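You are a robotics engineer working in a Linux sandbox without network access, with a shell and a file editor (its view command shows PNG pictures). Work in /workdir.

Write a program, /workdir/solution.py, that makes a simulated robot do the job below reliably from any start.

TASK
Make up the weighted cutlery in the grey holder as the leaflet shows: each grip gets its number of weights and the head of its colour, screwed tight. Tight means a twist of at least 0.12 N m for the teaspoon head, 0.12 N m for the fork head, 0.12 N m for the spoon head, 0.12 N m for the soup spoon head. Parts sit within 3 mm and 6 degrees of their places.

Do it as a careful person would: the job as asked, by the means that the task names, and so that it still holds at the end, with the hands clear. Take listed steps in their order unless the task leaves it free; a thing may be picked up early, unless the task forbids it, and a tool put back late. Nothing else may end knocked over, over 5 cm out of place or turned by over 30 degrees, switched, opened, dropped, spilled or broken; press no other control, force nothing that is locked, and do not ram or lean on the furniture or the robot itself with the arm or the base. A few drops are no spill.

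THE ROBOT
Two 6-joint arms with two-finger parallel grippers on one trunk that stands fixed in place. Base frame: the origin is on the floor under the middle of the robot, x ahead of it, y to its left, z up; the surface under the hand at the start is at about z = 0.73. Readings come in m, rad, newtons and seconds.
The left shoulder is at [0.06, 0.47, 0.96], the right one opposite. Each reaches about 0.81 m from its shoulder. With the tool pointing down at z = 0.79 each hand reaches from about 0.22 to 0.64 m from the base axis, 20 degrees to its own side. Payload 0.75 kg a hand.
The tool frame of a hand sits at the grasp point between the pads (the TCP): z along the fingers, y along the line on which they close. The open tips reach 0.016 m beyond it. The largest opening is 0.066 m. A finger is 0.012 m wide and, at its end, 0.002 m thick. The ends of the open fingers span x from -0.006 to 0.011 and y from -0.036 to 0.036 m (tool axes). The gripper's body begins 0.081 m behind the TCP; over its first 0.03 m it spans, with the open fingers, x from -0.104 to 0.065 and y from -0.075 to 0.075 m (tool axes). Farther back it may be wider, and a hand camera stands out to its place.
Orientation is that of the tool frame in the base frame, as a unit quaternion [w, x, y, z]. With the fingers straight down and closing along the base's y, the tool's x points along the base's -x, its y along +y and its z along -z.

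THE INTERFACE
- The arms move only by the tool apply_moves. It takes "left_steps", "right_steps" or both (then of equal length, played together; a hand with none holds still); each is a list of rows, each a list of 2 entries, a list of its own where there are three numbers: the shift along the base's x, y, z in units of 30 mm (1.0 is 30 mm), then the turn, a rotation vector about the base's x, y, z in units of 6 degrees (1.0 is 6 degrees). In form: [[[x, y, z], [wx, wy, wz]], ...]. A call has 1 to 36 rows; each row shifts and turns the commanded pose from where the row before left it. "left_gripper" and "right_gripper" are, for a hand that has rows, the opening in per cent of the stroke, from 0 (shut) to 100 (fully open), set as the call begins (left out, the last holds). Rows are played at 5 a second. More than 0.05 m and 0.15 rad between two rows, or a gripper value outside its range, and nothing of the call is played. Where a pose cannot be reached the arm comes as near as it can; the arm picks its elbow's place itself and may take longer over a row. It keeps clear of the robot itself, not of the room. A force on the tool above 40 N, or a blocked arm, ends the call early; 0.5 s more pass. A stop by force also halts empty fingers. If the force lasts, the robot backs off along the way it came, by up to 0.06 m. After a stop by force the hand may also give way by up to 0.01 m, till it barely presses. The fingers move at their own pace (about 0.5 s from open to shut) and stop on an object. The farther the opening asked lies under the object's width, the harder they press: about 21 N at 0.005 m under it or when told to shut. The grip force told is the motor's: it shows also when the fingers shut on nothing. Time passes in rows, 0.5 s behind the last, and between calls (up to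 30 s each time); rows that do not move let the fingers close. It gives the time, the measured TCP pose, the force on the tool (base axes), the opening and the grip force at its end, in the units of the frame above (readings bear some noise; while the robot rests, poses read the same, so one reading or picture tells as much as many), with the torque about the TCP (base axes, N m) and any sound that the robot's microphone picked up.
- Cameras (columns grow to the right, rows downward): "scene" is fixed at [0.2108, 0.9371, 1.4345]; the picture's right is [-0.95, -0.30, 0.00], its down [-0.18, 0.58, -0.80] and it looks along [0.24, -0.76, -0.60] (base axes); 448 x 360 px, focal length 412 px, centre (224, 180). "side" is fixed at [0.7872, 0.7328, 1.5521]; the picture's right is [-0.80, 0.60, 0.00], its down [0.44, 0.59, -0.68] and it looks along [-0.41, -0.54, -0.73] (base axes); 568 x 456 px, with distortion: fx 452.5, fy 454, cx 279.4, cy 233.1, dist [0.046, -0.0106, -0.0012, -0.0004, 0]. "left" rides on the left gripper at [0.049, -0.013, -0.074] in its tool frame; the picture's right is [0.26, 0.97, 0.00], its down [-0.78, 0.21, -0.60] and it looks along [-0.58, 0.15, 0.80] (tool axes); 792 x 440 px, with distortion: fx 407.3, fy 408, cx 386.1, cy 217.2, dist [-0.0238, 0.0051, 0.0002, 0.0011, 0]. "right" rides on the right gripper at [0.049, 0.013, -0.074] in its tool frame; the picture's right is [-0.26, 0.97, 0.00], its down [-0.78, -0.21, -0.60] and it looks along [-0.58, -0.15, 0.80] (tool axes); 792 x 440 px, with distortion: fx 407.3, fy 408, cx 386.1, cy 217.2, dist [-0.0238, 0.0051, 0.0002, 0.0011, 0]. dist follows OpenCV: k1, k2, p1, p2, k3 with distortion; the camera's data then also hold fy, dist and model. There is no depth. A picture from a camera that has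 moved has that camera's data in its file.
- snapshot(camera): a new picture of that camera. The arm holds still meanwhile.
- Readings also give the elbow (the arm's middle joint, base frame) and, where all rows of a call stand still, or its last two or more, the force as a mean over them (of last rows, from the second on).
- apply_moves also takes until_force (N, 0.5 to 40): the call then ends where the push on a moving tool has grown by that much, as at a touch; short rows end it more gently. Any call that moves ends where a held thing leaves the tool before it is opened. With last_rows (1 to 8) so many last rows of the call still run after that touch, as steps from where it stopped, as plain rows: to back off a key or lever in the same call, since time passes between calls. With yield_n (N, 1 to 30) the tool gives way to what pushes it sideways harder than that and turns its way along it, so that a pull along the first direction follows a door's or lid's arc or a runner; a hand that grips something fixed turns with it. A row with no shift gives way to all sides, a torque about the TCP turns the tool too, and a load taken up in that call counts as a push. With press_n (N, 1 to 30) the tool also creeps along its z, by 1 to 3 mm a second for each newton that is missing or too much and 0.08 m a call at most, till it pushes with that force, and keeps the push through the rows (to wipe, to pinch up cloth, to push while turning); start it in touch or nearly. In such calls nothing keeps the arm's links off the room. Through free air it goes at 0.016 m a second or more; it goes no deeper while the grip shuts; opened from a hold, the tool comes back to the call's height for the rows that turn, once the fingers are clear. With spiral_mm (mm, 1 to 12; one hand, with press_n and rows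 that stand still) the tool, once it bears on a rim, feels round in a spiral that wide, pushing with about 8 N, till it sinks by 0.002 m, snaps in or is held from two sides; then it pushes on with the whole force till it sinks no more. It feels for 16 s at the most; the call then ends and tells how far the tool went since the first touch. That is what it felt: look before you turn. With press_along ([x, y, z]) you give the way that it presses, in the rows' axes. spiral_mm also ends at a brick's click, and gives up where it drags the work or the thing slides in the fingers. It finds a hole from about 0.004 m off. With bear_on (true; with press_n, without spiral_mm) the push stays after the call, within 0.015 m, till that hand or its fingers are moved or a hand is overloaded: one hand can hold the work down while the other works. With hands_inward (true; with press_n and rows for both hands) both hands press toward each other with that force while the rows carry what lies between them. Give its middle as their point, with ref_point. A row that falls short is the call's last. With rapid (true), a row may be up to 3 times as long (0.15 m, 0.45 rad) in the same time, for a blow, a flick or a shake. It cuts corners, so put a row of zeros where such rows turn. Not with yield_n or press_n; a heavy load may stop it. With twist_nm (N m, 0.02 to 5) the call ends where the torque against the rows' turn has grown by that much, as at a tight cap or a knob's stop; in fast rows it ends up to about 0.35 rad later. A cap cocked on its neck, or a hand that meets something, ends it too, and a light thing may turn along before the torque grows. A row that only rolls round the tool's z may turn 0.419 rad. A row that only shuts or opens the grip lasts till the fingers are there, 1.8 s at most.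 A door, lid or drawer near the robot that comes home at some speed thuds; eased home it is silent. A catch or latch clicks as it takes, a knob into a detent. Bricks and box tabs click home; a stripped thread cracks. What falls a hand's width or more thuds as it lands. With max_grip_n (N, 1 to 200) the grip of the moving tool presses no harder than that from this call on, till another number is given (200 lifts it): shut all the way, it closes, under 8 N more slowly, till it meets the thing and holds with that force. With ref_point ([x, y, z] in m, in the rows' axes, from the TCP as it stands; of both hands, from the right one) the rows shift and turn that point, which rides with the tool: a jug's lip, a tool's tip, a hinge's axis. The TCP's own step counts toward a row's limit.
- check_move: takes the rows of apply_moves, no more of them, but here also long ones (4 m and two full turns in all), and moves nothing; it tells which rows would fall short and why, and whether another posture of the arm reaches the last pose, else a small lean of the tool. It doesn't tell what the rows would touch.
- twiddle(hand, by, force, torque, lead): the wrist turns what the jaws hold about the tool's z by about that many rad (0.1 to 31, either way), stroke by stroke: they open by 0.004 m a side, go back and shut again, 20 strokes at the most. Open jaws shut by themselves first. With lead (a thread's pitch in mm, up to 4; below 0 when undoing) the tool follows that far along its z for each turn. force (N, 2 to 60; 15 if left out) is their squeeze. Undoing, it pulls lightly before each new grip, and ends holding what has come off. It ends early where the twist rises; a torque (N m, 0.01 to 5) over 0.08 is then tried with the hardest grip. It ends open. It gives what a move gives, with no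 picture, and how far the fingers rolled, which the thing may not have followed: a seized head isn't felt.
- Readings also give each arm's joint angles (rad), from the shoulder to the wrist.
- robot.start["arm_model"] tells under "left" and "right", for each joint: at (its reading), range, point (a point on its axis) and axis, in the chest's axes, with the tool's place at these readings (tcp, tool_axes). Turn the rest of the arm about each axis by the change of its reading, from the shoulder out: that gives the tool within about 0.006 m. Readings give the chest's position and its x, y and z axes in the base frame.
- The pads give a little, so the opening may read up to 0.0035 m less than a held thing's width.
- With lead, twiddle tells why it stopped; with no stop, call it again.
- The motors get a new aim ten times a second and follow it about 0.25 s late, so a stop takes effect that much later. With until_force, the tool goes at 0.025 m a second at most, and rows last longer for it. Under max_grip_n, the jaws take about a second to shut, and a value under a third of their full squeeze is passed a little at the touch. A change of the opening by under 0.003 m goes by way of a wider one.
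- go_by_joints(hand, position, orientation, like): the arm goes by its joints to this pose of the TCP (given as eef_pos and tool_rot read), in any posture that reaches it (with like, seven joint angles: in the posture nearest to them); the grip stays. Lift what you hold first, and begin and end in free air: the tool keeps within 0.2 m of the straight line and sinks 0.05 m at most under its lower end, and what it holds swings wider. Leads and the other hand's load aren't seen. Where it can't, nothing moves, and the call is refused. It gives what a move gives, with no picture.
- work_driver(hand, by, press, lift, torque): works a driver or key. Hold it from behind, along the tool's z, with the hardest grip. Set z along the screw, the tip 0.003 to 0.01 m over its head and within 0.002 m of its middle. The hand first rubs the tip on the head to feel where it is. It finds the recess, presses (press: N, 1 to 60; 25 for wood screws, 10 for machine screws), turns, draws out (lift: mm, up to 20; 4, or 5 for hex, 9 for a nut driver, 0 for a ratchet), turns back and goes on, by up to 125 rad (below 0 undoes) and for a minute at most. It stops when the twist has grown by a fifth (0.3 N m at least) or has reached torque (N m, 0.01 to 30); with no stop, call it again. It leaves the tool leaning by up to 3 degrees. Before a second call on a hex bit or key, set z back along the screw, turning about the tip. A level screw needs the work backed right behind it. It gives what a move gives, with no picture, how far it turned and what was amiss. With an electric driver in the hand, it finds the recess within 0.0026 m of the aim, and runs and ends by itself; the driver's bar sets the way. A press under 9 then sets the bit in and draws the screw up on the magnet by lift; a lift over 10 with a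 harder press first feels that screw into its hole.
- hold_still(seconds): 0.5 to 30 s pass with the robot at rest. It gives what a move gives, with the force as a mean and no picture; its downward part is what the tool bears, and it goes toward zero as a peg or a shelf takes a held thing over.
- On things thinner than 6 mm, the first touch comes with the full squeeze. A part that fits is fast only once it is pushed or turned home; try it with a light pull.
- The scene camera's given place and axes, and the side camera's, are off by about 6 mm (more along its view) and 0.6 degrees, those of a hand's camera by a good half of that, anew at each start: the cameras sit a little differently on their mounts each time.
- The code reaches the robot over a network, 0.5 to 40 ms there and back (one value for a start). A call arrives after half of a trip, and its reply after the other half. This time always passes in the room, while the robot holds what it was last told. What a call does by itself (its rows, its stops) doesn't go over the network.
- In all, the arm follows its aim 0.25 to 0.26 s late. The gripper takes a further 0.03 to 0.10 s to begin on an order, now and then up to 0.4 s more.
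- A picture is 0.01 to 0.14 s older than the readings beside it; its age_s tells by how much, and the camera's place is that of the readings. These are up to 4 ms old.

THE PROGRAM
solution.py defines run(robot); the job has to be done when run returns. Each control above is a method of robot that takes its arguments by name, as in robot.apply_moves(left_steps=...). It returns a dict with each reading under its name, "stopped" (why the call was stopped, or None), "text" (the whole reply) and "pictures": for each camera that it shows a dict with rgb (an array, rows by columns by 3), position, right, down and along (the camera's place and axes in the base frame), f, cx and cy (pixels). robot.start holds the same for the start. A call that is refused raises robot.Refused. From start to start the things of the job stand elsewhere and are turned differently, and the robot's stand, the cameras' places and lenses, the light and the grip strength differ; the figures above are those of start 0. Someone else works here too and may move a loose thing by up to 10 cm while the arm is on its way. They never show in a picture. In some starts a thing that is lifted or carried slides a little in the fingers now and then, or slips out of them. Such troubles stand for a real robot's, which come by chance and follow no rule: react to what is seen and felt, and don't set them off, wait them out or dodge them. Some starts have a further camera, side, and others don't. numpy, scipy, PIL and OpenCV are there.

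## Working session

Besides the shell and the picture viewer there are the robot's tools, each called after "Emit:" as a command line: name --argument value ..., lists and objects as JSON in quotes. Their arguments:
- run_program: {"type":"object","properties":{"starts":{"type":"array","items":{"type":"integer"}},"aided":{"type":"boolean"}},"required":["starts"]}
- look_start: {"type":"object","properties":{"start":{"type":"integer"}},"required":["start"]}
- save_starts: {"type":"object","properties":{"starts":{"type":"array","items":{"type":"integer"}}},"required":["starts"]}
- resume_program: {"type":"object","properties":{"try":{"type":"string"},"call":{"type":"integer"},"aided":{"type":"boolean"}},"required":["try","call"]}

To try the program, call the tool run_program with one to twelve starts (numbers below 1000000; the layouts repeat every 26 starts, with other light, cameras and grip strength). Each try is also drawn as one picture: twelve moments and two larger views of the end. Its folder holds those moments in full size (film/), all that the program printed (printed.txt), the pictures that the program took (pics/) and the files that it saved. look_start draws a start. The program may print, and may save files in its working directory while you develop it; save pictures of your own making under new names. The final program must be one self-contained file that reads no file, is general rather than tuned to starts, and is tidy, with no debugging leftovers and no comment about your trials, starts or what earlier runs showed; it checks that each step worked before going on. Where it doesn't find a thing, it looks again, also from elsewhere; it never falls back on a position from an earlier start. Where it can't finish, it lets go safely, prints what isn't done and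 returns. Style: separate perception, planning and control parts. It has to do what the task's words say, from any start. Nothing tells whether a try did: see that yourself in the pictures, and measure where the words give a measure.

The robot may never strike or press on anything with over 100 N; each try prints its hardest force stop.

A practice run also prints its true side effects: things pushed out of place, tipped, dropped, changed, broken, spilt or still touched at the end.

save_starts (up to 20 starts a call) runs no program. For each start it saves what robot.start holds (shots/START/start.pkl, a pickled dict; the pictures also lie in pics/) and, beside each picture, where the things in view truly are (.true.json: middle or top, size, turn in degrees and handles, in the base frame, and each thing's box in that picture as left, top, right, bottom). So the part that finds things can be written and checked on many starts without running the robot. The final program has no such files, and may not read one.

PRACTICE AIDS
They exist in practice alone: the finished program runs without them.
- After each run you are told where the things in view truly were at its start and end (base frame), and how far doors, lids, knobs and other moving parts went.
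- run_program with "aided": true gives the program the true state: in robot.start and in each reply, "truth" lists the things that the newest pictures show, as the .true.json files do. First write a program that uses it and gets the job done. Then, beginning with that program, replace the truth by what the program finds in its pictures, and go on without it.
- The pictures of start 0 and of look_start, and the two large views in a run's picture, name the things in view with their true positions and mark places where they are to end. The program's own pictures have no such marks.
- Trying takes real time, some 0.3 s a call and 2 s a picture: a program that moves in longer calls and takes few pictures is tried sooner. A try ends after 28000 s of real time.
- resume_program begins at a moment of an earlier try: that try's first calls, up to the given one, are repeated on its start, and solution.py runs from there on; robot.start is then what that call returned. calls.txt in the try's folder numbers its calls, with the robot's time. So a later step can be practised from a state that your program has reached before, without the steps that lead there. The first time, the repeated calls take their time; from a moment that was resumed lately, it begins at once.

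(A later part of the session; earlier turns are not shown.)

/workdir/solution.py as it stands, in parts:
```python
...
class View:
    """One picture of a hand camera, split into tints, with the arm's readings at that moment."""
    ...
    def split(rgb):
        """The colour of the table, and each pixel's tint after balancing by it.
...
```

```bash
cd /workdir; cat src/g_job.py
```

```text
# ======================================================================================
# The job: moving about and looking
# ======================================================================================

class Workshop:
    """The two hands, and what they know of the table."""

    def __init__(self, robot):
        self.arms = [Arm(name, robot.start) for name in HANDS]
        self.hands = {arm: Hand(robot, arm) for arm in self.arms}
        self.world = World({arm.hand: arm for arm in self.arms})
        self.lookouts = {arm: Lookout(arm) for arm in self.arms}
        self.samples = {arm: View(arm, robot.start, robot.start["pictures"][arm.hand]) for arm in self.arms}

    @property
    def room(self):
        return Room.of(self.world)

    def travel(self, hand, goal, opening=None):
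        """Goes to a posture by a clear way; the fingers take their new opening once the hand has risen."""
        figures = [Figure(hand.arm, width, hand.load, hand.held) for width in (hand.width, opening or hand.width)]
        legs = route(hand.arm, self.room, figures, hand.joints, goal) if np.isfinite(goal).all() else None
        if legs is None:
            raise Setback("there is no clear way")
        rests = (0, 0, 2) if len(legs[2]) > 1 else (0, 2, 0)
        for leg, rest, order in zip(legs, rests, (None, opening, None)):
            if len(leg) > 1 and not hand.follow(leg, 0.8 if hand.load else 1.0, rest, opening=order):
                raise Setback("the arm was stopped on its way", hand.tool[:3, 3])

    def park(self, hand):
        if np.abs(hand.joints - parking(hand.arm)).max() > 0.2:
            self.travel(hand, parking(hand.arm))

    def take(self, arm):
        """Parks the other hand and gives that of this arm."""
        for hand in self.hands.values():
            if hand.arm is not arm:
                self.park(hand)
        return self.hands[arm]

    def look_over(self, arm, points, count, fading=0.35):
        """Pictures from above that together show the points best."""
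        hand, need, views = self.take(arm), np.ones(len(points)), []
        for _ in range(count):
            posture, shown = self.lookouts[arm].choose(self.room, self.samples[arm], hand.joints, points, need)
            need *= fading ** shown
            self.travel(hand, posture, OPEN)
            views.append(hand.look())
        return views

    def half_table(self, arm):
        table = grid(*[np.arange(low + 0.05, high - 0.05, 0.03) for low, high in TABLE_AREA.T], [TABLE_Z])
        return table[table[:, 1] * np.sign(arm.shoulder[1]) > -0.12]

    def survey(self):
        """Calibrates both arms and their cameras, and finds the things."""
        world, views = self.world, []
        for arm in self.arms:
            views += self.look_over(arm, self.half_table(arm), 6)
            fit_mount(arm, views[-6:])
        world.place_cameras(views)
        world.calibrate(views)
        for _ in range(2):
            for arm in self.arms[::-1]:
                points = surface(world.holder)[::12] if world.holder else self.half_table(arm)
                views += self.look_over(arm, points, 2, 1.0)
            calibrated = world.calibrate(views)
            world.leaflet = find_leaflet(views)
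            if calibrated and world.leaflet is not None:
                break
        if not calibrated:
            raise Setback("the holder is not to be seen")
        world.take_stock(views)

    def look_around(self, spot, radius=0.12):
        """Looks at a part of the table anew; gives the known things that were seen."""
        points = grid(*[np.linspace(-radius, radius, 7) + middle for middle in spot[:2]], [TABLE_Z])
        arm = min(self.arms, key=lambda arm: np.linalg.norm(arm.shoulder - spot))
        return self.world.update(self.look_over(arm, points, 3, 0.6))[0]

    def look_everywhere(self):
        self.world.update([view for arm in self.arms for view in self.look_over(arm, self.half_table(arm), 5)])

    def find_bore(self, grip):
        """Looks into the ends of a lying grip and turns its record bore up; says whether that became clear."""
        world, evidence = self.world, 0.0
        for side, arm, tool in end_views(self.arms, self.room, grip):
            hand = self.take(arm)
            self.travel(hand, arm.joints_for(tool), OPEN)
            view = hand.look()
            world.update([view])
            hollow = world.hollowness(view, grip)
            evidence += 0.0 if hollow is None else side * (hollow - 0.11)
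        if abs(evidence) < 0.04 or grip not in world.things:
            return grip not in world.things
        turned = Thing("grip", grip.colour, grip.frames()[int(evidence < 0)], grip.spread)
        turned.end_known = True
        world.replace(grip, turned)
        return True


# ======================================================================================
# The job: handling a part
# ======================================================================================

TWIST, FIRST_DIP = 0.15, 8 * MM


class Handler(Workshop):
    """The steps of taking a part and putting it somewhere. Each checks itself and raises a Setback."""

    lost = None

    def sight(self, hand, pick):
        """Looks at a part closely and comes to the start of the approach; gives its record and the tool's goal."""
        world, planned_for, opening = self.world, pick.thing.pose, pick.grasp.opening
        viewpoint = vantage(self.room, pick)
        self.travel(hand, pick.arm.joints_for(viewpoint), opening)
        view = hand.look()
        thing = world.measure(view, pick.thing)
        if thing is None:
            world.replace(pick.thing, None)
            raise Setback(f"the {pick.thing} is not where it was", pick.thing.middle)
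        _, new = world.update([view])
        tool = retargeted(pick, planned_for, view.local(thing.pose))
        posture = pick.arm.joints_for(off_table(tool, opening)[None])
        spare = self.room.without(thing).clearance(bare_hand(pick.arm, opening, 0.0), posture)
        note("spare", spare / MM)
        if new or thing.distance_to(planned_for) > LEAST_SHIFT or not spare[0] > -1 * MM:
            raise Setback(f"things have shifted by the {thing}")
        if not np.allclose(viewpoint, shifted(pick.tool, pick.way_out)):
            self.travel(hand, pick.arm.joints_for(shifted(tool, pick.way_out)))
        return thing, tool

    def pick_up(self, pick):
        """Takes a part and lifts it a little; gives the hand."""
        hand, grasp = self.take(pick.arm), pick.grasp
        thing, tool = self.sight(hand, pick)
        goal = off_table(tool, grasp.opening)
        hand.straight(shifted(goal, EZ * 3 * MM))
        note("arrive", difference(hand.tool, goal) * U, (goal - tool)[2, 3] / MM)
        if np.linalg.norm((hand.tool - goal)[:3, 3]) > 10 * MM:
            hand.straight(shifted(goal, pick.way_out))
            raise Setback(f"the fingers do not get down to the {thing}", thing.middle)
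        hand.home_in(goal, 1.3 * MM)
        held = inverse(hand.tool) @ tool @ pick.held
        held[1, 3] -= carried(held, EZ * grasp.height)[1]
        hand.shut()
        note("pick", thing, difference(hand.tool, goal) * U, "width", hand.width)
        if not hand.grips(grasp):
            hand.open(grasp.opening)
            hand.straight(shifted(hand.tool, pick.way_out))
            raise Setback(f"the {thing} was not gripped", thing.middle)
        self.world.replace(thing, None)
        hand.load, hand.grasp, hand.held = thing, grasp, held
        hand.straight(shifted(hand.tool, EZ * LIFT[thing.kind]), rest=2)
        self.check_hold(hand)
        return hand

    def check_hold(self, hand):
        """Looks how the part sits in the fingers; gives the view."""
        if not hand.laden:
            raise Setback(f"the {hand.load} has slipped", hand.tool[:3, 3])
        view = hand.look()
        seen = self.world.held_pose(view, hand.load, hand.held) if holds_body(hand.load, hand.grasp) else None
        note("held", None if seen is None else difference(seen, hand.held) * U)
        hand.held = hand.held if seen is None else seen
        return view

    def aim(self, hand, place):
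        """Brings the held part over its place and looks; gives the pose that the part is to have."""
        thing, world = hand.load, self.world
        for _ in range(3):
            tools, scores = place.choices(hand.arm, self.room, thing, hand.grasp, hand.held)
            if not np.isfinite(scores.max()):
                raise Setback(f"the {thing} can't be brought to its place as it is held")
            goal, before = tools[scores.argmax()], hand.held
            self.travel(hand, hand.arm.joints_for(shifted(goal, EZ * place.hover)))
            view = self.check_hold(hand)
            carried_part = [Thing(thing.kind, thing.colour, hand.tool @ hand.held)]
            world.update([view], carried_part)
            target = place.pose
            if place.anchor and place.anchor.kind == "grip":
                seen = world.present_pose(view, place.anchor, freedom(1.2, 2, 1, 0.3), carried_part)
                note("anchor", None if seen is None else difference(seen @ place.offset, target) * U, view.jitter * U)
                target = target if seen is None else shifted(target, difference(seen @ place.offset, target)[3:])
            if np.linalg.norm(difference(hand.held, before) * [0.1, 0.1, 0.1, 1, 1, 1]) < 7 * MM:
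                spin = heading((inverse(place.pose) @ goal @ before)[:3, 0])
                return view.local(target @ pose(about(EZ, spin)))
        raise Setback(f"the {thing} keeps sliding in the fingers")

    def lower(self, hand, target, depth):
        """Lines the held part up just over an opening and lowers it; says whether it went all the way.

        A part that rests on the rim is not pushed, since it would swivel between the pads.
        """
        goal, foot = target @ inverse(hand.held), hand.held[:3, 3]
        protruding = carried(goal, np.concatenate(finger_bodies(hand.width)))[:, 2].min() - target[2, 3]
        mouth, inside = target[:3, 3] + EZ * depth, min(depth, np.clip(protruding - 1.5 * MM, 2.5 * MM, FIRST_DIP))
        hand.straight(shifted(goal, EZ * (depth + 7 * MM)))
        note("arrive", difference(hand.tool, goal) * U)
        hand.line_up(foot, mouth, 0.7 * MM if depth else 3 * MM)
        short = hand.dip(foot, mouth[2] - inside, 1 * MM, tries=1)
        if depth and short > inside - 0.5 * MM:
            note("RIM", short / MM, inside / MM, (carried(hand.tool, foot) - mouth) / MM)
            return False
        short = hand.dip(foot, mouth[2] - inside, 1 * MM, tries=2)
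        note("in", short / MM, inside / MM, (carried(hand.tool, foot) - mouth) / MM, difference(hand.tool, goal)[:3] / DEG, hand.reading[hand.name + "_force"])
        if depth > FIRST_DIP and short < 3.5 * MM:
            hand.straight(goal, pace=0.25)
            short = hand.dip(foot, target[2, 3], 1 * MM)
            note("down", difference(hand.tool, goal) * U, hand.reading[hand.name + "_force"])
        return short < 3.5 * MM or not depth

    def let_go(self, hand, place):
        """Starts the thread if there is one, opens the fingers and backs away; gives the part's pose."""
        if place.turn:
            hand.trace(arc(shifted(hand.tool, -EZ * 4 * MM), carried(hand.tool, hand.held[:3, 3]), -place.turn), 0.5)
        if not hand.laden:
            raise Setback(f"the {hand.load} has slipped", hand.tool[:3, 3])
        left_at, hand.load = hand.tool @ hand.held, None
        hand.open(hand.grasp.opening)
        note("open", hand.reading["text"].split("heard")[1:])
        hand.trace(line(hand.tool, backed(hand.tool, RETREAT), 0.005), 0.5, 2)
        return left_at

    def put_down(self, hand, place):
        """Leaves the held part at a place; gives the pose at which it was left.

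        Distance is what the camera tells least well, so a part that catches on a rim is tried nearer and farther.
        """
        for farther in np.array([0, -1.5, 1.5, 0]) * MM:
            target = self.aim(hand, place)
            sight = unit((target - hand.tool @ hand.arm.camera_mount())[:3, 3] * [1, 1, 0])
            if self.lower(hand, shifted(target, farther * sight), place.depth):
                return self.let_go(hand, place)
            hand.straight(shifted(hand.tool, EZ * (place.depth + 8 * MM)))
        raise Setback(f"the {hand.load} does not go in")

    def confirm(self, hand, thing):
        """Makes sure that a part that has been let go is where it should be."""
        world = self.world
        world.things.append(thing)
        seen = thing in world.update([hand.look()])[0] or thing in self.look_around(thing.middle, 0.05)
        off = difference(thing.pose, thing.guess)
        note("confirm", thing, seen, off * U)
        if not seen or thing.seated and (np.linalg.norm(off[:2]) > 5 * DEG or np.linalg.norm(off[3:]) > 5 * MM):
            world.replace(thing, None)
            raise Setback(f"the {thing} is not where it was left", thing.middle)

    def set_aside(self, hand, place, drop=0.0):
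        """Leaves the held part on the table, letting go of it that far above."""
        thing = hand.load
        left_at = self.put_down(hand, Place(None, shifted(place.pose, EZ * drop)))
        resting = nudged(place.pose, difference(left_at, place.pose) * [0, 0, 1, 1, 1, 0])
        part = Thing(thing.kind, thing.colour, resting)
        part.end_known = thing.end_known
        self.confirm(hand, part)

    def free_hands(self):
        """Sets down what a hand still holds, from a little higher if need be, and notes where a part was lost."""
        for hand in self.hands.values():
            thing = hand.load
            if hand.laden:
                for drop, place in itertools.product((0, 4 * MM, 10 * MM), free_places(self.room, thing)):
                    raised = Place(None, shifted(place.pose, EZ * drop))
                    if np.isfinite(raised.choices(hand.arm, self.room, thing, hand.grasp, hand.held)[1].max()):
                        return self.set_aside(hand, place, drop)
                raise Setback(f"there is no place for the {thing}")
            if thing:
                hand.load, self.lost = None, Thing(thing.kind, thing.colour, hand.tool @ hand.held)

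    def recover(self, setback):
        """After a setback: frees the hands and looks at the places where things may have changed."""
        spots = []
        for _ in range(4):
            note("SETBACK", setback, setback.near)
            print("Setback:", setback)
            spots += [] if setback.near is None else [setback.near]
            try:
                self.free_hands()
                while spots:
                    self.look_around(spots.pop())
                return
            except Setback as further:
                setback = further
        raise setback

    def turn_home(self, hand, strokes, head, gap):
        """Turns a head stroke by stroke from the gap that it has; says whether it came up tight."""
        def tool(azimuth):
            return shifted(head @ tool_on_part(strokes.grasp, azimuth), -EZ * min(sunk, gap))

        sunk, stops, span = 0.0, 0, strokes.first - strokes.last
        middle = azimuth = (strokes.first + strokes.last) / 2
        hand.straight(tool(middle), rest=0)
        while stops < 2 and sunk < gap + 1.5 * THREAD_PITCH:
            hand.trace(shifted(tool(np.linspace(azimuth, strokes.first, 30)), EZ * 2 * MM), 1.0, 2)
            hand.home_in(tool(strokes.first), 2.5 * MM)
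            hand.shut()
            before = hand.tool
            note("  shut", hand.width, difference(hand.tool, tool(strokes.first)) * U)
            if not hand.grips(strokes.grasp):
                hand.open(strokes.grasp.opening)
                hand.straight(backed(hand.tool))
                raise Setback("the collar was not gripped", head[:3, 3])
            done = hand.trace(tool(np.linspace(strokes.first, strokes.last, 30)), 0.8, 1, twist_nm=TWIST)
            turn = -difference(hand.tool, before)[2]
            note("  stroke", round(turn / DEG), "of", round(span / DEG), "sunk", sunk / MM, difference(hand.tool, tool(strokes.first - turn)) * U, hand.reading[hand.name + "_force"], hand.reading[hand.name + "_torque"], hand.reading["text"].split("heard")[1:])
            stops = 0 if done else stops + 1 if turn < 35 * DEG else 1
            sunk += THREAD_PITCH * turn / (2 * np.pi)
            azimuth = strokes.first - turn
            hand.open(strokes.grasp.opening)
        hand.trace(tool(np.linspace(azimuth, middle, 30)), 1.0, 0)
        hand.straight(backed(tool(middle)), rest=2)
        return stops == 2

    def screw(self, grip):
        """Screws the head that stands on a grip home; says whether it is tight.

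        It is, if the gap is closed and the twist has stopped the hand, or the pads have slid round it.
        """
        world, tight = self.world, False
        head = next(thing for thing in world.things if thing.kind == "head" and thing.colour == grip.colour)
        strokes = plan_strokes(self.arms, self.room.without(head), grip)
        if strokes is None:
            raise Setback(f"there is no room to turn the {head}")
        note("strokes", strokes.arm.hand, strokes.grasp.lean / DEG, strokes.first / DEG, strokes.last / DEG)
        hand = self.take(strokes.arm)
        middle = (strokes.first + strokes.last) / 2
        entry = backed(head_on(grip, THREAD_LENGTH).pose @ tool_on_part(strokes.grasp, middle))
        self.travel(hand, hand.arm.joints_for(entry), strokes.grasp.opening)
        for rounds_left in (3, 2, 1, 0):
            view = hand.look()
            world.replace(head, None)
            world.update([view], [head])
            head, gap = world.head_gap(view, grip)
            world.things.append(head)
            note("gap", None if gap is None else gap / MM, tight)
            if gap is None:
                raise Setback(f"the {head} can't be made out")
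            closed = gap < 2.2 * MM
            if tight and closed or not rounds_left:
                return tight and closed
            tight = self.turn_home(hand, strokes, view.local(head.pose), max(gap, 0.0)) or closed
```

```bash
cd /workdir; cat src/h_run.py; ls runs/031_start1024/pics | grep png | tail -70 | tr '\n' ' '; tail -30 runs/031_start1024/calls.txt | cut -c1-200
```

```text
# ======================================================================================
# The job: its steps in the leaflet's order
# ======================================================================================

MOST_TRIES, MOST_SETBACKS = 30, 8


class Job(Handler):
    """Grips, then weights, then heads; each step is tried again after a setback."""

    def __init__(self, robot):
        super().__init__(robot)
        self.grips = {}
        self.weights = dict.fromkeys(RECIPE, 0)
        self.heads = set()
        self.tight = {}
        self.way_clear = False
        self.first_colours, self.head_colours = [], []
        self.given_up = self.setbacks = 0

    def missing(self):
        """How many of the parts that are still needed are not known."""
        known = [t for t in self.world.things if t.kind in ("grip", "head")]
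        needed = sum(RECIPE.values()) - sum(self.weights.values())
        return 2 * len(RECIPE) - len(known) + max(needed - len(self.world.loose("weight")), 0)

    def complete_stock(self):
        """Looks for parts that have gone out of sight, before the hands work among them.

        A weight that was lost over a grip and is nowhere to be seen has gone down its bore.
        """
        for _ in range(3):
            if self.missing() <= self.given_up:
                break
            note("MISSING", self.missing(), len(self.world.loose("weight")), [str(t) for t in self.world.things if t.kind != "weight"])
            self.look_everywhere()
        if self.lost and self.lost.kind == "weight" and self.missing() > self.given_up:
            for colour, grip in self.grips.items():
                self.weights[colour] += int(np.linalg.norm((grip.middle - self.lost.middle)[:2]) < 25 * MM)
        self.given_up, self.lost = self.missing(), None

    def carry_out(self, pick, place):
        """Makes a planned move; gives the hand if the part has not merely been set aside."""
        note("PLAN", pick.thing, pick.thing.pose[:2, 3], pick.arm.hand, "lean", round(np.arccos(np.clip(-pick.tool[2, 2], -1, 1)) / DEG), "direct" if place.anchor else place.pose[:2, 3])
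        hand = self.pick_up(pick)
        if place.anchor is None:
            self.set_aside(hand, place)
            return None
        self.put_down(hand, place)
        return hand

    def plan(self, errands, name):
        """The next move for one of some (part, place) pairs."""
        if not errands:
            self.given_up = 0
            raise Setback(f"{name} is not to be found")
        move = Mover(self.world).towards(errands)
        if move is None:
            part = errands[0][0]
            if self.setbacks > 1:
                self.reopen_way_to(part)
            raise Setback(f"there is no way to bring {name}", part.middle)
        return move

    def reopen_way_to(self, part):
        """Counts the grips that wall a part in as loose again, so that they are taken out and put back."""
        bare = [grip for colour, grip in self.grips.items() if colour not in self.heads]
        for thing in Mover(self.world, bare).around(part):
            if thing.seated:
                note("REOPEN", thing)
                thing.seated = self.way_clear = False
                del self.grips[thing.colour]

    def clear_the_way(self):
        """Moves one part that would be walled in later, but for one grip, which is to go in first."""
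        mover = Mover(self.world)
        parts = mover.walled_in()
        self.first_colours = [part.colour for part in parts if part.kind == "grip"][:1]
        move = mover.clearing([part for part in parts if part.kind != "grip" or part.colour not in self.first_colours])
        if move:
            self.carry_out(*move)
        self.way_clear = move is None

    def make_out(self, grip):
        """Finds the bore of a lying grip, or else lays the grip where that is easier."""
        if not self.find_bore(grip):
            move = Mover(self.world).into_view(grip)
            if move is None:
                raise Setback(f"the bore of the {grip} is not to be seen", grip.middle)
            self.carry_out(*move)

    def seat_grip(self):
        waiting = [colour for colour in RECIPE if colour not in self.grips]
        due = [colour for colour in self.first_colours if colour in waiting] or waiting
        pick, place = self.plan([(grip, Place.socket(self.world.holder, colour))
                                 for colour in due for grip in self.world.loose("grip", colour)], "a grip")
        hand = self.carry_out(pick, place)
        if hand:
            grip = Thing("grip", pick.thing.colour, place.pose, freedom(1.5, 3, 1, 0.5))
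            grip.seated = True
            self.confirm(hand, grip)
            self.grips[grip.colour] = grip

    def add_weight(self, colour):
        weights = sorted(self.world.loose("weight"), key=lambda weight: -weight.pose[1, 3])
        place = Place.bore(self.grips[colour], "weight")
        hand = self.carry_out(*self.plan([(weight, place) for weight in weights], "a weight"))
        if hand:
            view, stuck = hand.look(), Thing("weight", "brass", place.pose, freedom(15, 0.1, 3, 5))
            self.world.update([view], [stuck])
            if self.world.shows(view, stuck):
                self.world.things.append(stuck)
                raise Setback("the weight has not dropped down the bore")
            self.weights[colour] += 1

    def put_head_on(self, colour):
        grip = self.grips[colour]
        errands = [(head, Place.bore(grip, "head")) for head in self.world.loose("head", colour)]
        hand = self.carry_out(*self.plan(errands, f"the {colour} head"))
        if hand:
            self.confirm(hand, head_on(grip, THREAD_LENGTH))
            self.heads.add(colour)

    def take_step(self):
        """Works on the first thing that is still to be done."""
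        unclear = [grip for grip in self.world.loose("grip") if not grip.end_known]
        light = [colour for colour, count in RECIPE.items() if self.weights[colour] < count]
        if not self.way_clear:
            self.clear_the_way()
        elif unclear:
            self.make_out(unclear[0])
        elif len(self.grips) < len(RECIPE):
            self.seat_grip()
        elif light:
            self.add_weight(light[0])
        elif not self.head_colours:
            room = self.room.without(*self.world.loose("head"))
            self.head_colours = [grip.colour for grip in head_order(self.arms, room, self.grips.values())]
        else:
            colour = self.head_colours[len(self.tight)]
            if colour in self.heads:
                self.tight[colour] = self.screw(self.grips[colour])
            else:
                self.put_head_on(colour)

    def progress(self):
        return len(self.grips) + sum(self.weights.values()) + len(self.heads) + len(self.tight)

    def advance(self):
        """Takes steps until more is done than before."""
        before, self.setbacks = self.progress(), 0
        for _ in range(MOST_TRIES):
            try:
                self.complete_stock()
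                self.take_step()
            except Setback as setback:
                self.setbacks += 1
                if self.setbacks > MOST_SETBACKS:
                    raise
                self.recover(setback)
            if self.progress() > before:
                return
        raise Setback("a step does not come to an end")

    def work(self):
        self.survey()
        checkpoint(self, "survey")
        while len(self.tight) < len(RECIPE):
            self.advance()
            checkpoint(self, f"p{self.progress()}")

    def withdraw(self):
        """Lets go of anything held and takes both hands clear."""
        self.free_hands()
        for hand in self.hands.values():
            self.park(hand)

    def left_undone(self):
        return ([f"the {colour} grip is not seated" for colour in RECIPE if colour not in self.grips]
                + [f"the {colour} grip has {self.weights[colour]} of {count} weights"
                   for colour, count in RECIPE.items() if self.weights[colour] != count]
                + [f"the {colour} head is not screwed tight" for colour in RECIPE if not self.tight.get(colour)])


def run(robot):
    job = Job(robot)
    for stage in (job.work, job.withdraw):
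        try:
            stage()
        except Exception as reason:
            note("FAULT", traceback.format_exc(limit=-3))
            print("Stopped:", reason)
    undone = job.left_undone()
    print("Not done: " + "; ".join(undone) if undone else "Done.")
338_left.png 345_left.png 349_right.png 353_right.png 358_right.png 364_right.png 367_right.png 371_right.png 375_right.png 381_right.png 385_right.png 390_right.png 394_right.png 401_right.png 405_left.png 409_left.png 413_left.png 423_left.png 425_left.png 573_left.png 576_left.png 582_left.png 586_left.png 593_left.png 597_left.png 709_left.png 713_right.png 717_right.png 721_right.png 726_right.png 731_left.png 733_left.png 740_left.png 744_left.png 751_left.png 753_left.png 840_left.png 844_right.png 847_right.png 849_right.png 851_right.png 854_right.png 857_right.png 859_right.png 861_right.png 864_right.png 868_right.png 870_right.png 872_right.png 875_right.png 877_right.png 879_right.png 881_right.png 884_right.png 887_right.png 889_right.png 891_right.png 894_right.png 897_right.png 899_right.png 902_right.png 905_right.png 907_right.png 909_right.png 911_right.png 914_right.png 917_right.png 919_right.png 921_right.png 924_right.png 835 1605.7 s apply_moves
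836 1605.7 s snapshot
837 1611.1 s apply_moves
838 1611.1 s snapshot
839 1615.9 s apply_moves
840 1615.9 s snapshot
841 1621.5 s apply_moves
842 1623.2 s apply_moves
843 1623.2 s snapshot
844 1629.5 s apply_moves
845 1629.5 s snapshot
846 1632.9 s apply_moves
847 1632.9 s snapshot
848 1636.5 s apply_moves
849 1636.5 s snapshot
850 1641.4 s apply_moves
851 1643.5 s apply_moves
852 1643.5 s snapshot
853 1645.3 s apply_moves
854 1650.5 s apply_moves
855 1650.5 s snapshot
856 1653.3 s apply_moves
857 1653.3 s snapshot
858 1657.3 s apply_moves
859 1657.3 s snapshot
860 1663.2 s apply_moves
861 1665.3 s apply_moves
862 1665.3 s snapshot
863 1666.9 s apply_moves
864 1671.4 s apply_moves
```

```bash
cd /workdir; python3 - <<'E'
import cv2, numpy as np
d='runs/031_start1024/pics/'
ims=[cv2.imread(d+f'{n}_right.png') for n in (844,847,849,851,854,924)]
cv2.imwrite('tmp/v.png', np.vstack([np.hstack(ims[i:i+2]) for i in (0,2,4)]))
E
cat runs/031_start1024/pics/844_right.json; ls tools tmp | head -150 | tr '\n' ' '; cat tools/dev.py tmp/full.py
```

```text
{"position": [0.5396, -0.4146, 0.8006], "right": [-0.9747, -0.014, 0.2233], "down": [0.2212, 0.0865, 0.9713], "along": [-0.0329, 0.9962, -0.0813], "f": 407.3, "cx": 386.1, "cy": 217.2, "fy": 408.0, "dist": [-0.0238, 0.0051, 0.0002, 0.0011, 0], "model": "radial", "age_s": 0.098}tmp: a.png a12.png a22.png b.png bore.py cams_008_start0.pkl carve.npz drop.py drop.txt drop0.txt dropg.py e1.py e2.py e3.py e30.py e31.py e32.py e33.py e34.py e35.py e36.py e37.py e38.py e39.py e4.py e40.py e41.py e42.py e43.py e44.py e45.py e46.py e47.py e5.py e6.py ends.png final_v1.py full.py gen.txt h1.py h2.py handK.npy handexp.py holder22.pkl lf.py m3.py m4.py m5.py m6.py modeg.py modewh.py mounts.pkl n.sh p1.py p2.py plansim_out.txt plant.py ra.npy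 rb.npy s0_left.png s0_right.png s0_scene.png s0_side.png s1.py s10.py s11.py s2.py s3.py s314.py s4.py s5.py s6.py s7.py s8.py s9.py scene0.png scene13.png scenes.pkl side0.png side18.png side9.png sol.py src_025 src_027 src_bak1 src_v1 surv.py t1.py t10.py t11.py t12.py t13.py t14.py t15.py t16.py t17.py t18.py t19.py t2.py t20.py t21.py t22.py t3.py t4.py t5.py t6.py t7.py t8.py t9.py v.png v1.py v2.png v2.py v3.png w1.py w10.py w2.py w3.py w4.py w5.py w6.py w7.py w8.py w9.py w_left.png w_right.png w_scene.png wt.pkl wviews.pkl x1.py x2.py x3.py x4.py x5.py x6.py x7.py x8.py y1.py y10.py y11.py y2.py y3.py y4.py y5.py y6.py y7.py y8.py y9.py  # ---- development only ----
import pickle, time, traceback
np.set_printoptions(precision=2, suppress=True, linewidth=200)
LOG = []; TIME_CAP = 2600
class Rec:
    def __init__(s, robot):
        s._r = robot; s.start = robot.start; s.Refused = robot.Refused; s._log('start', {}, robot.start)
    def _log(s, name, kw, r):
        d = {'time': LOG[-1]['time'] if LOG else 0, **{k: v for k, v in r.items() if k != 'pictures'}}
        d['pictures'] = {c: {**p, 'rgb': cv2.imencode('.png', p['rgb'])[1] if name == 'start' else None} for c, p in r.get('pictures', {}).items()}
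        d['call'] = name; d['kw'] = kw; LOG.append(d)
    def __getattr__(s, name):
        f = getattr(s._r, name)
        def call(**kw):
            if LOG[-1]['time'] - LOG[0]['time'] > TIME_CAP: raise RuntimeError('dev time cap')
            r = f(**kw); s._log(name, kw, r); return r
        return call
def dump(**kw):
    pickle.dump(LOG, open('log.pkl', 'wb')); pickle.dump(kw, open('extra.pkl', 'wb'))
def state(w):
    return dict(things=[(t.kind, t.colour, t.pose, t.seated) for t in w.things], leaflet=w.leaflet, errors={h: a.errors for h, a in w.arms.items()})
U = np.r_[[1 / DEG] * 3, [1000] * 3]
NOTES = []
def note(*a):
    NOTES.append(f'[{len(LOG) - 1}] ' + ' '.join(f'{x:.4g}' if isinstance(x, float) else str(x) for x in a))
    open('notes.txt', 'a').write(NOTES[-1] + '\n')
import copy, os
def save(w, name, **extra):
    """checkpoint for resume_program"""
    robots = {n: h.robot for n, h in w.hands.items()}
    class P(pickle.Pickler):
        def reducer_override(s, o):
            if isinstance(o, View):
                return (_bare, (), {k: v for k, v in o.__dict__.items() if k not in ('rgb', 'tints')})
            return NotImplemented
        def persistent_id(s, o):
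            if isinstance(o, Rec): return 'robot'
            if isinstance(o, Shape): return ('shape',) + next(k for k in _KEYS if make_shape(*k) is o)
            if (isinstance(o, type) or callable(o)) and getattr(o, '__name__', None) in globals() and globals()[o.__name__] is o and getattr(o, '__module__', '') == __name__: return ('g', o.__name__)
            return None
    for h in w.hands.values(): h.reading = {k: v for k, v in h.reading.items() if k != 'pictures'}
    P(open(f'ck_{name}.pkl', 'wb')).dump((w, extra)); note('CHECKPOINT', name)
def _bare(): return View.__new__(View)
_KEYS = [(k, c) for k in ('grip', 'head') for c in RECIPE] + [('weight', 'brass'), ('rack', 'wood'), ('holder', 'grey')]
def restore(path, robot):
    class Q(pickle.Unpickler):
        def persistent_load(s, p): return robot if p == 'robot' else make_shape(*p[1:]) if p[0] == 'shape' else globals()[p[1]]
    return Q(open(path, 'rb')).load()
def checkpoint(job, name):
    save(job, name); dump(**state(job.world))
RESUME = None
_run, _Job = run, Job
def run(robot):
    global Job
    robot = Rec(robot); t0 = time.time()
    job = restore('/workdir/runs/%s/ck_%s.pkl' % RESUME, robot)[0] if RESUME else Job(robot)
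    if RESUME: _Job.survey = lambda self: None
    def once(robot):
        global Job
        Job = _Job; return job
    Job = once
    _run(robot)
    import resource
    print('real %.0f cpu %.0f mem %.0f setbacks %d' % (time.time() - t0, time.process_time(), resource.getrusage(0).ru_maxrss / 1000, sum('SETBACK' in n for n in NOTES)))
    dump(**state(job.world))
```

View /workdir/tmp/v.png

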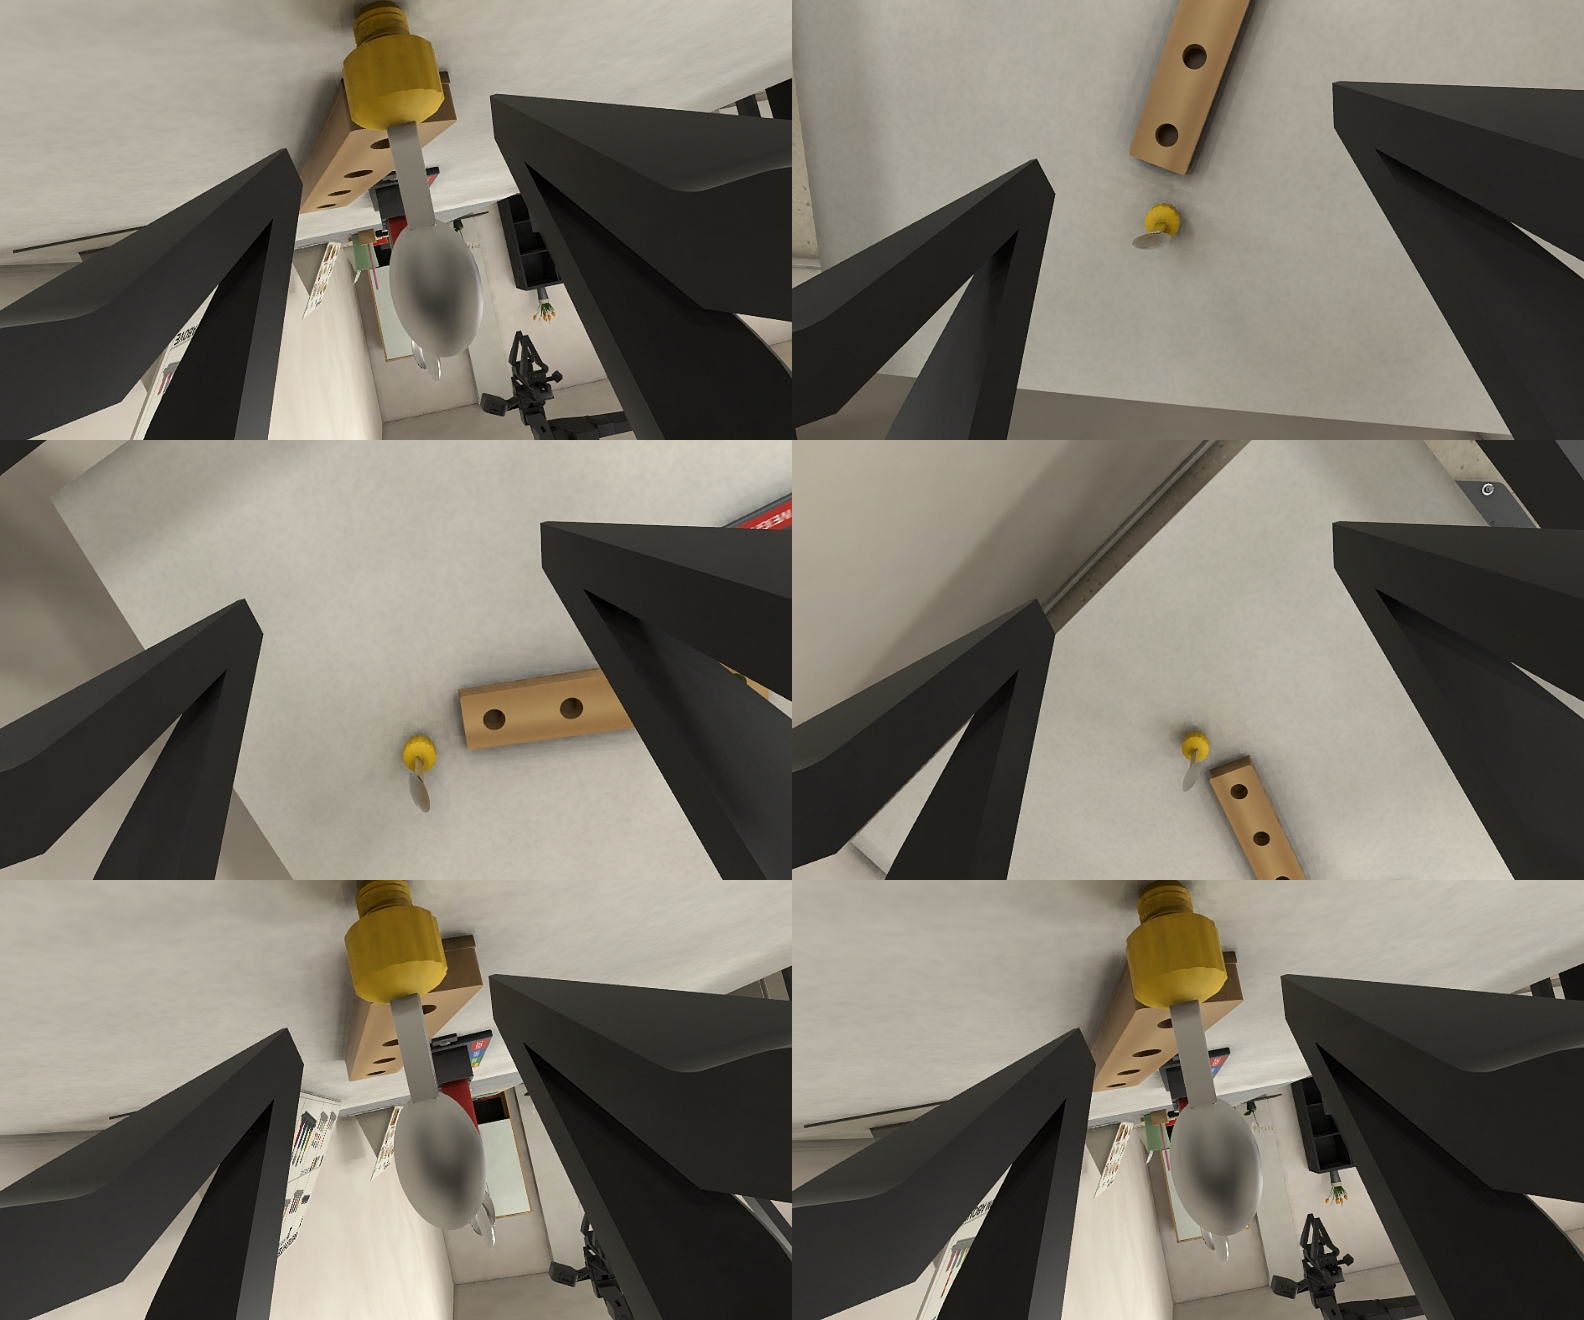

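```bash
cd /workdir; cat > tmp/z1.py <<'E'
import cv2, numpy as np, sys
sys.path.insert(0,'/workdir')
import solution as S
d='runs/031_start1024/pics/'
pal=np.array([[220,220,220],[40,40,40],[0,0,255],[0,215,255],[0,200,0],[255,0,0],[60,110,160]],np.uint8)
rows=[]
for n in (844,854,924):
    im=cv2.imread(d+f'{n}_right.png'); w,t=S.View.split(np.ascontiguousarray(im[...,::-1]))
    rows.append(np.hstack([im,pal[t]]))
    img=cv2.GaussianBlur(im[...,::-1].copy(),(0,0),.6).astype(np.float32)/w
    hsv=cv2.cvtColor(img,cv2.COLOR_RGB2HSV)
    print(n,w)
    if n==844:
        for p in [(390,70),(350,70),(430,70),(380,15),(340,160),(430,130),(445,100),(330,120),(345,10),(415,10),(335,20)]:
            print(p,hsv[p[1],p[0]])
cv2.imwrite('tmp/v.png', np.vstack(rows))
E
python3 tmp/z1.py
```

```text
844 [181. 175. 163.]
(390, 70) [44.562572    0.84550536  0.6353591 ]
(350, 70) [43.36213     0.74222165  0.61878455]
(430, 70) [44.496502   0.7730508  0.7569061]
(380, 15) [41.371418   0.8367014  0.5635359]
(340, 160) [32.550564    0.36546883  0.8508287 ]
(430, 130) [34.23761     0.29517648  0.92265195]
(445, 100) [36.402958    0.58714783  0.43093923]
(330, 120) [31.581932    0.39976776  0.4088398 ]
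(345, 10) [40.06398     0.17979637  0.48618785]
(415, 10) [49.394577    0.06527142  0.8729282 ]
(335, 20) [38.74029     0.14425617  0.6022099 ]
854 [186. 180. 167.]
924 [181. 175. 163.]
```

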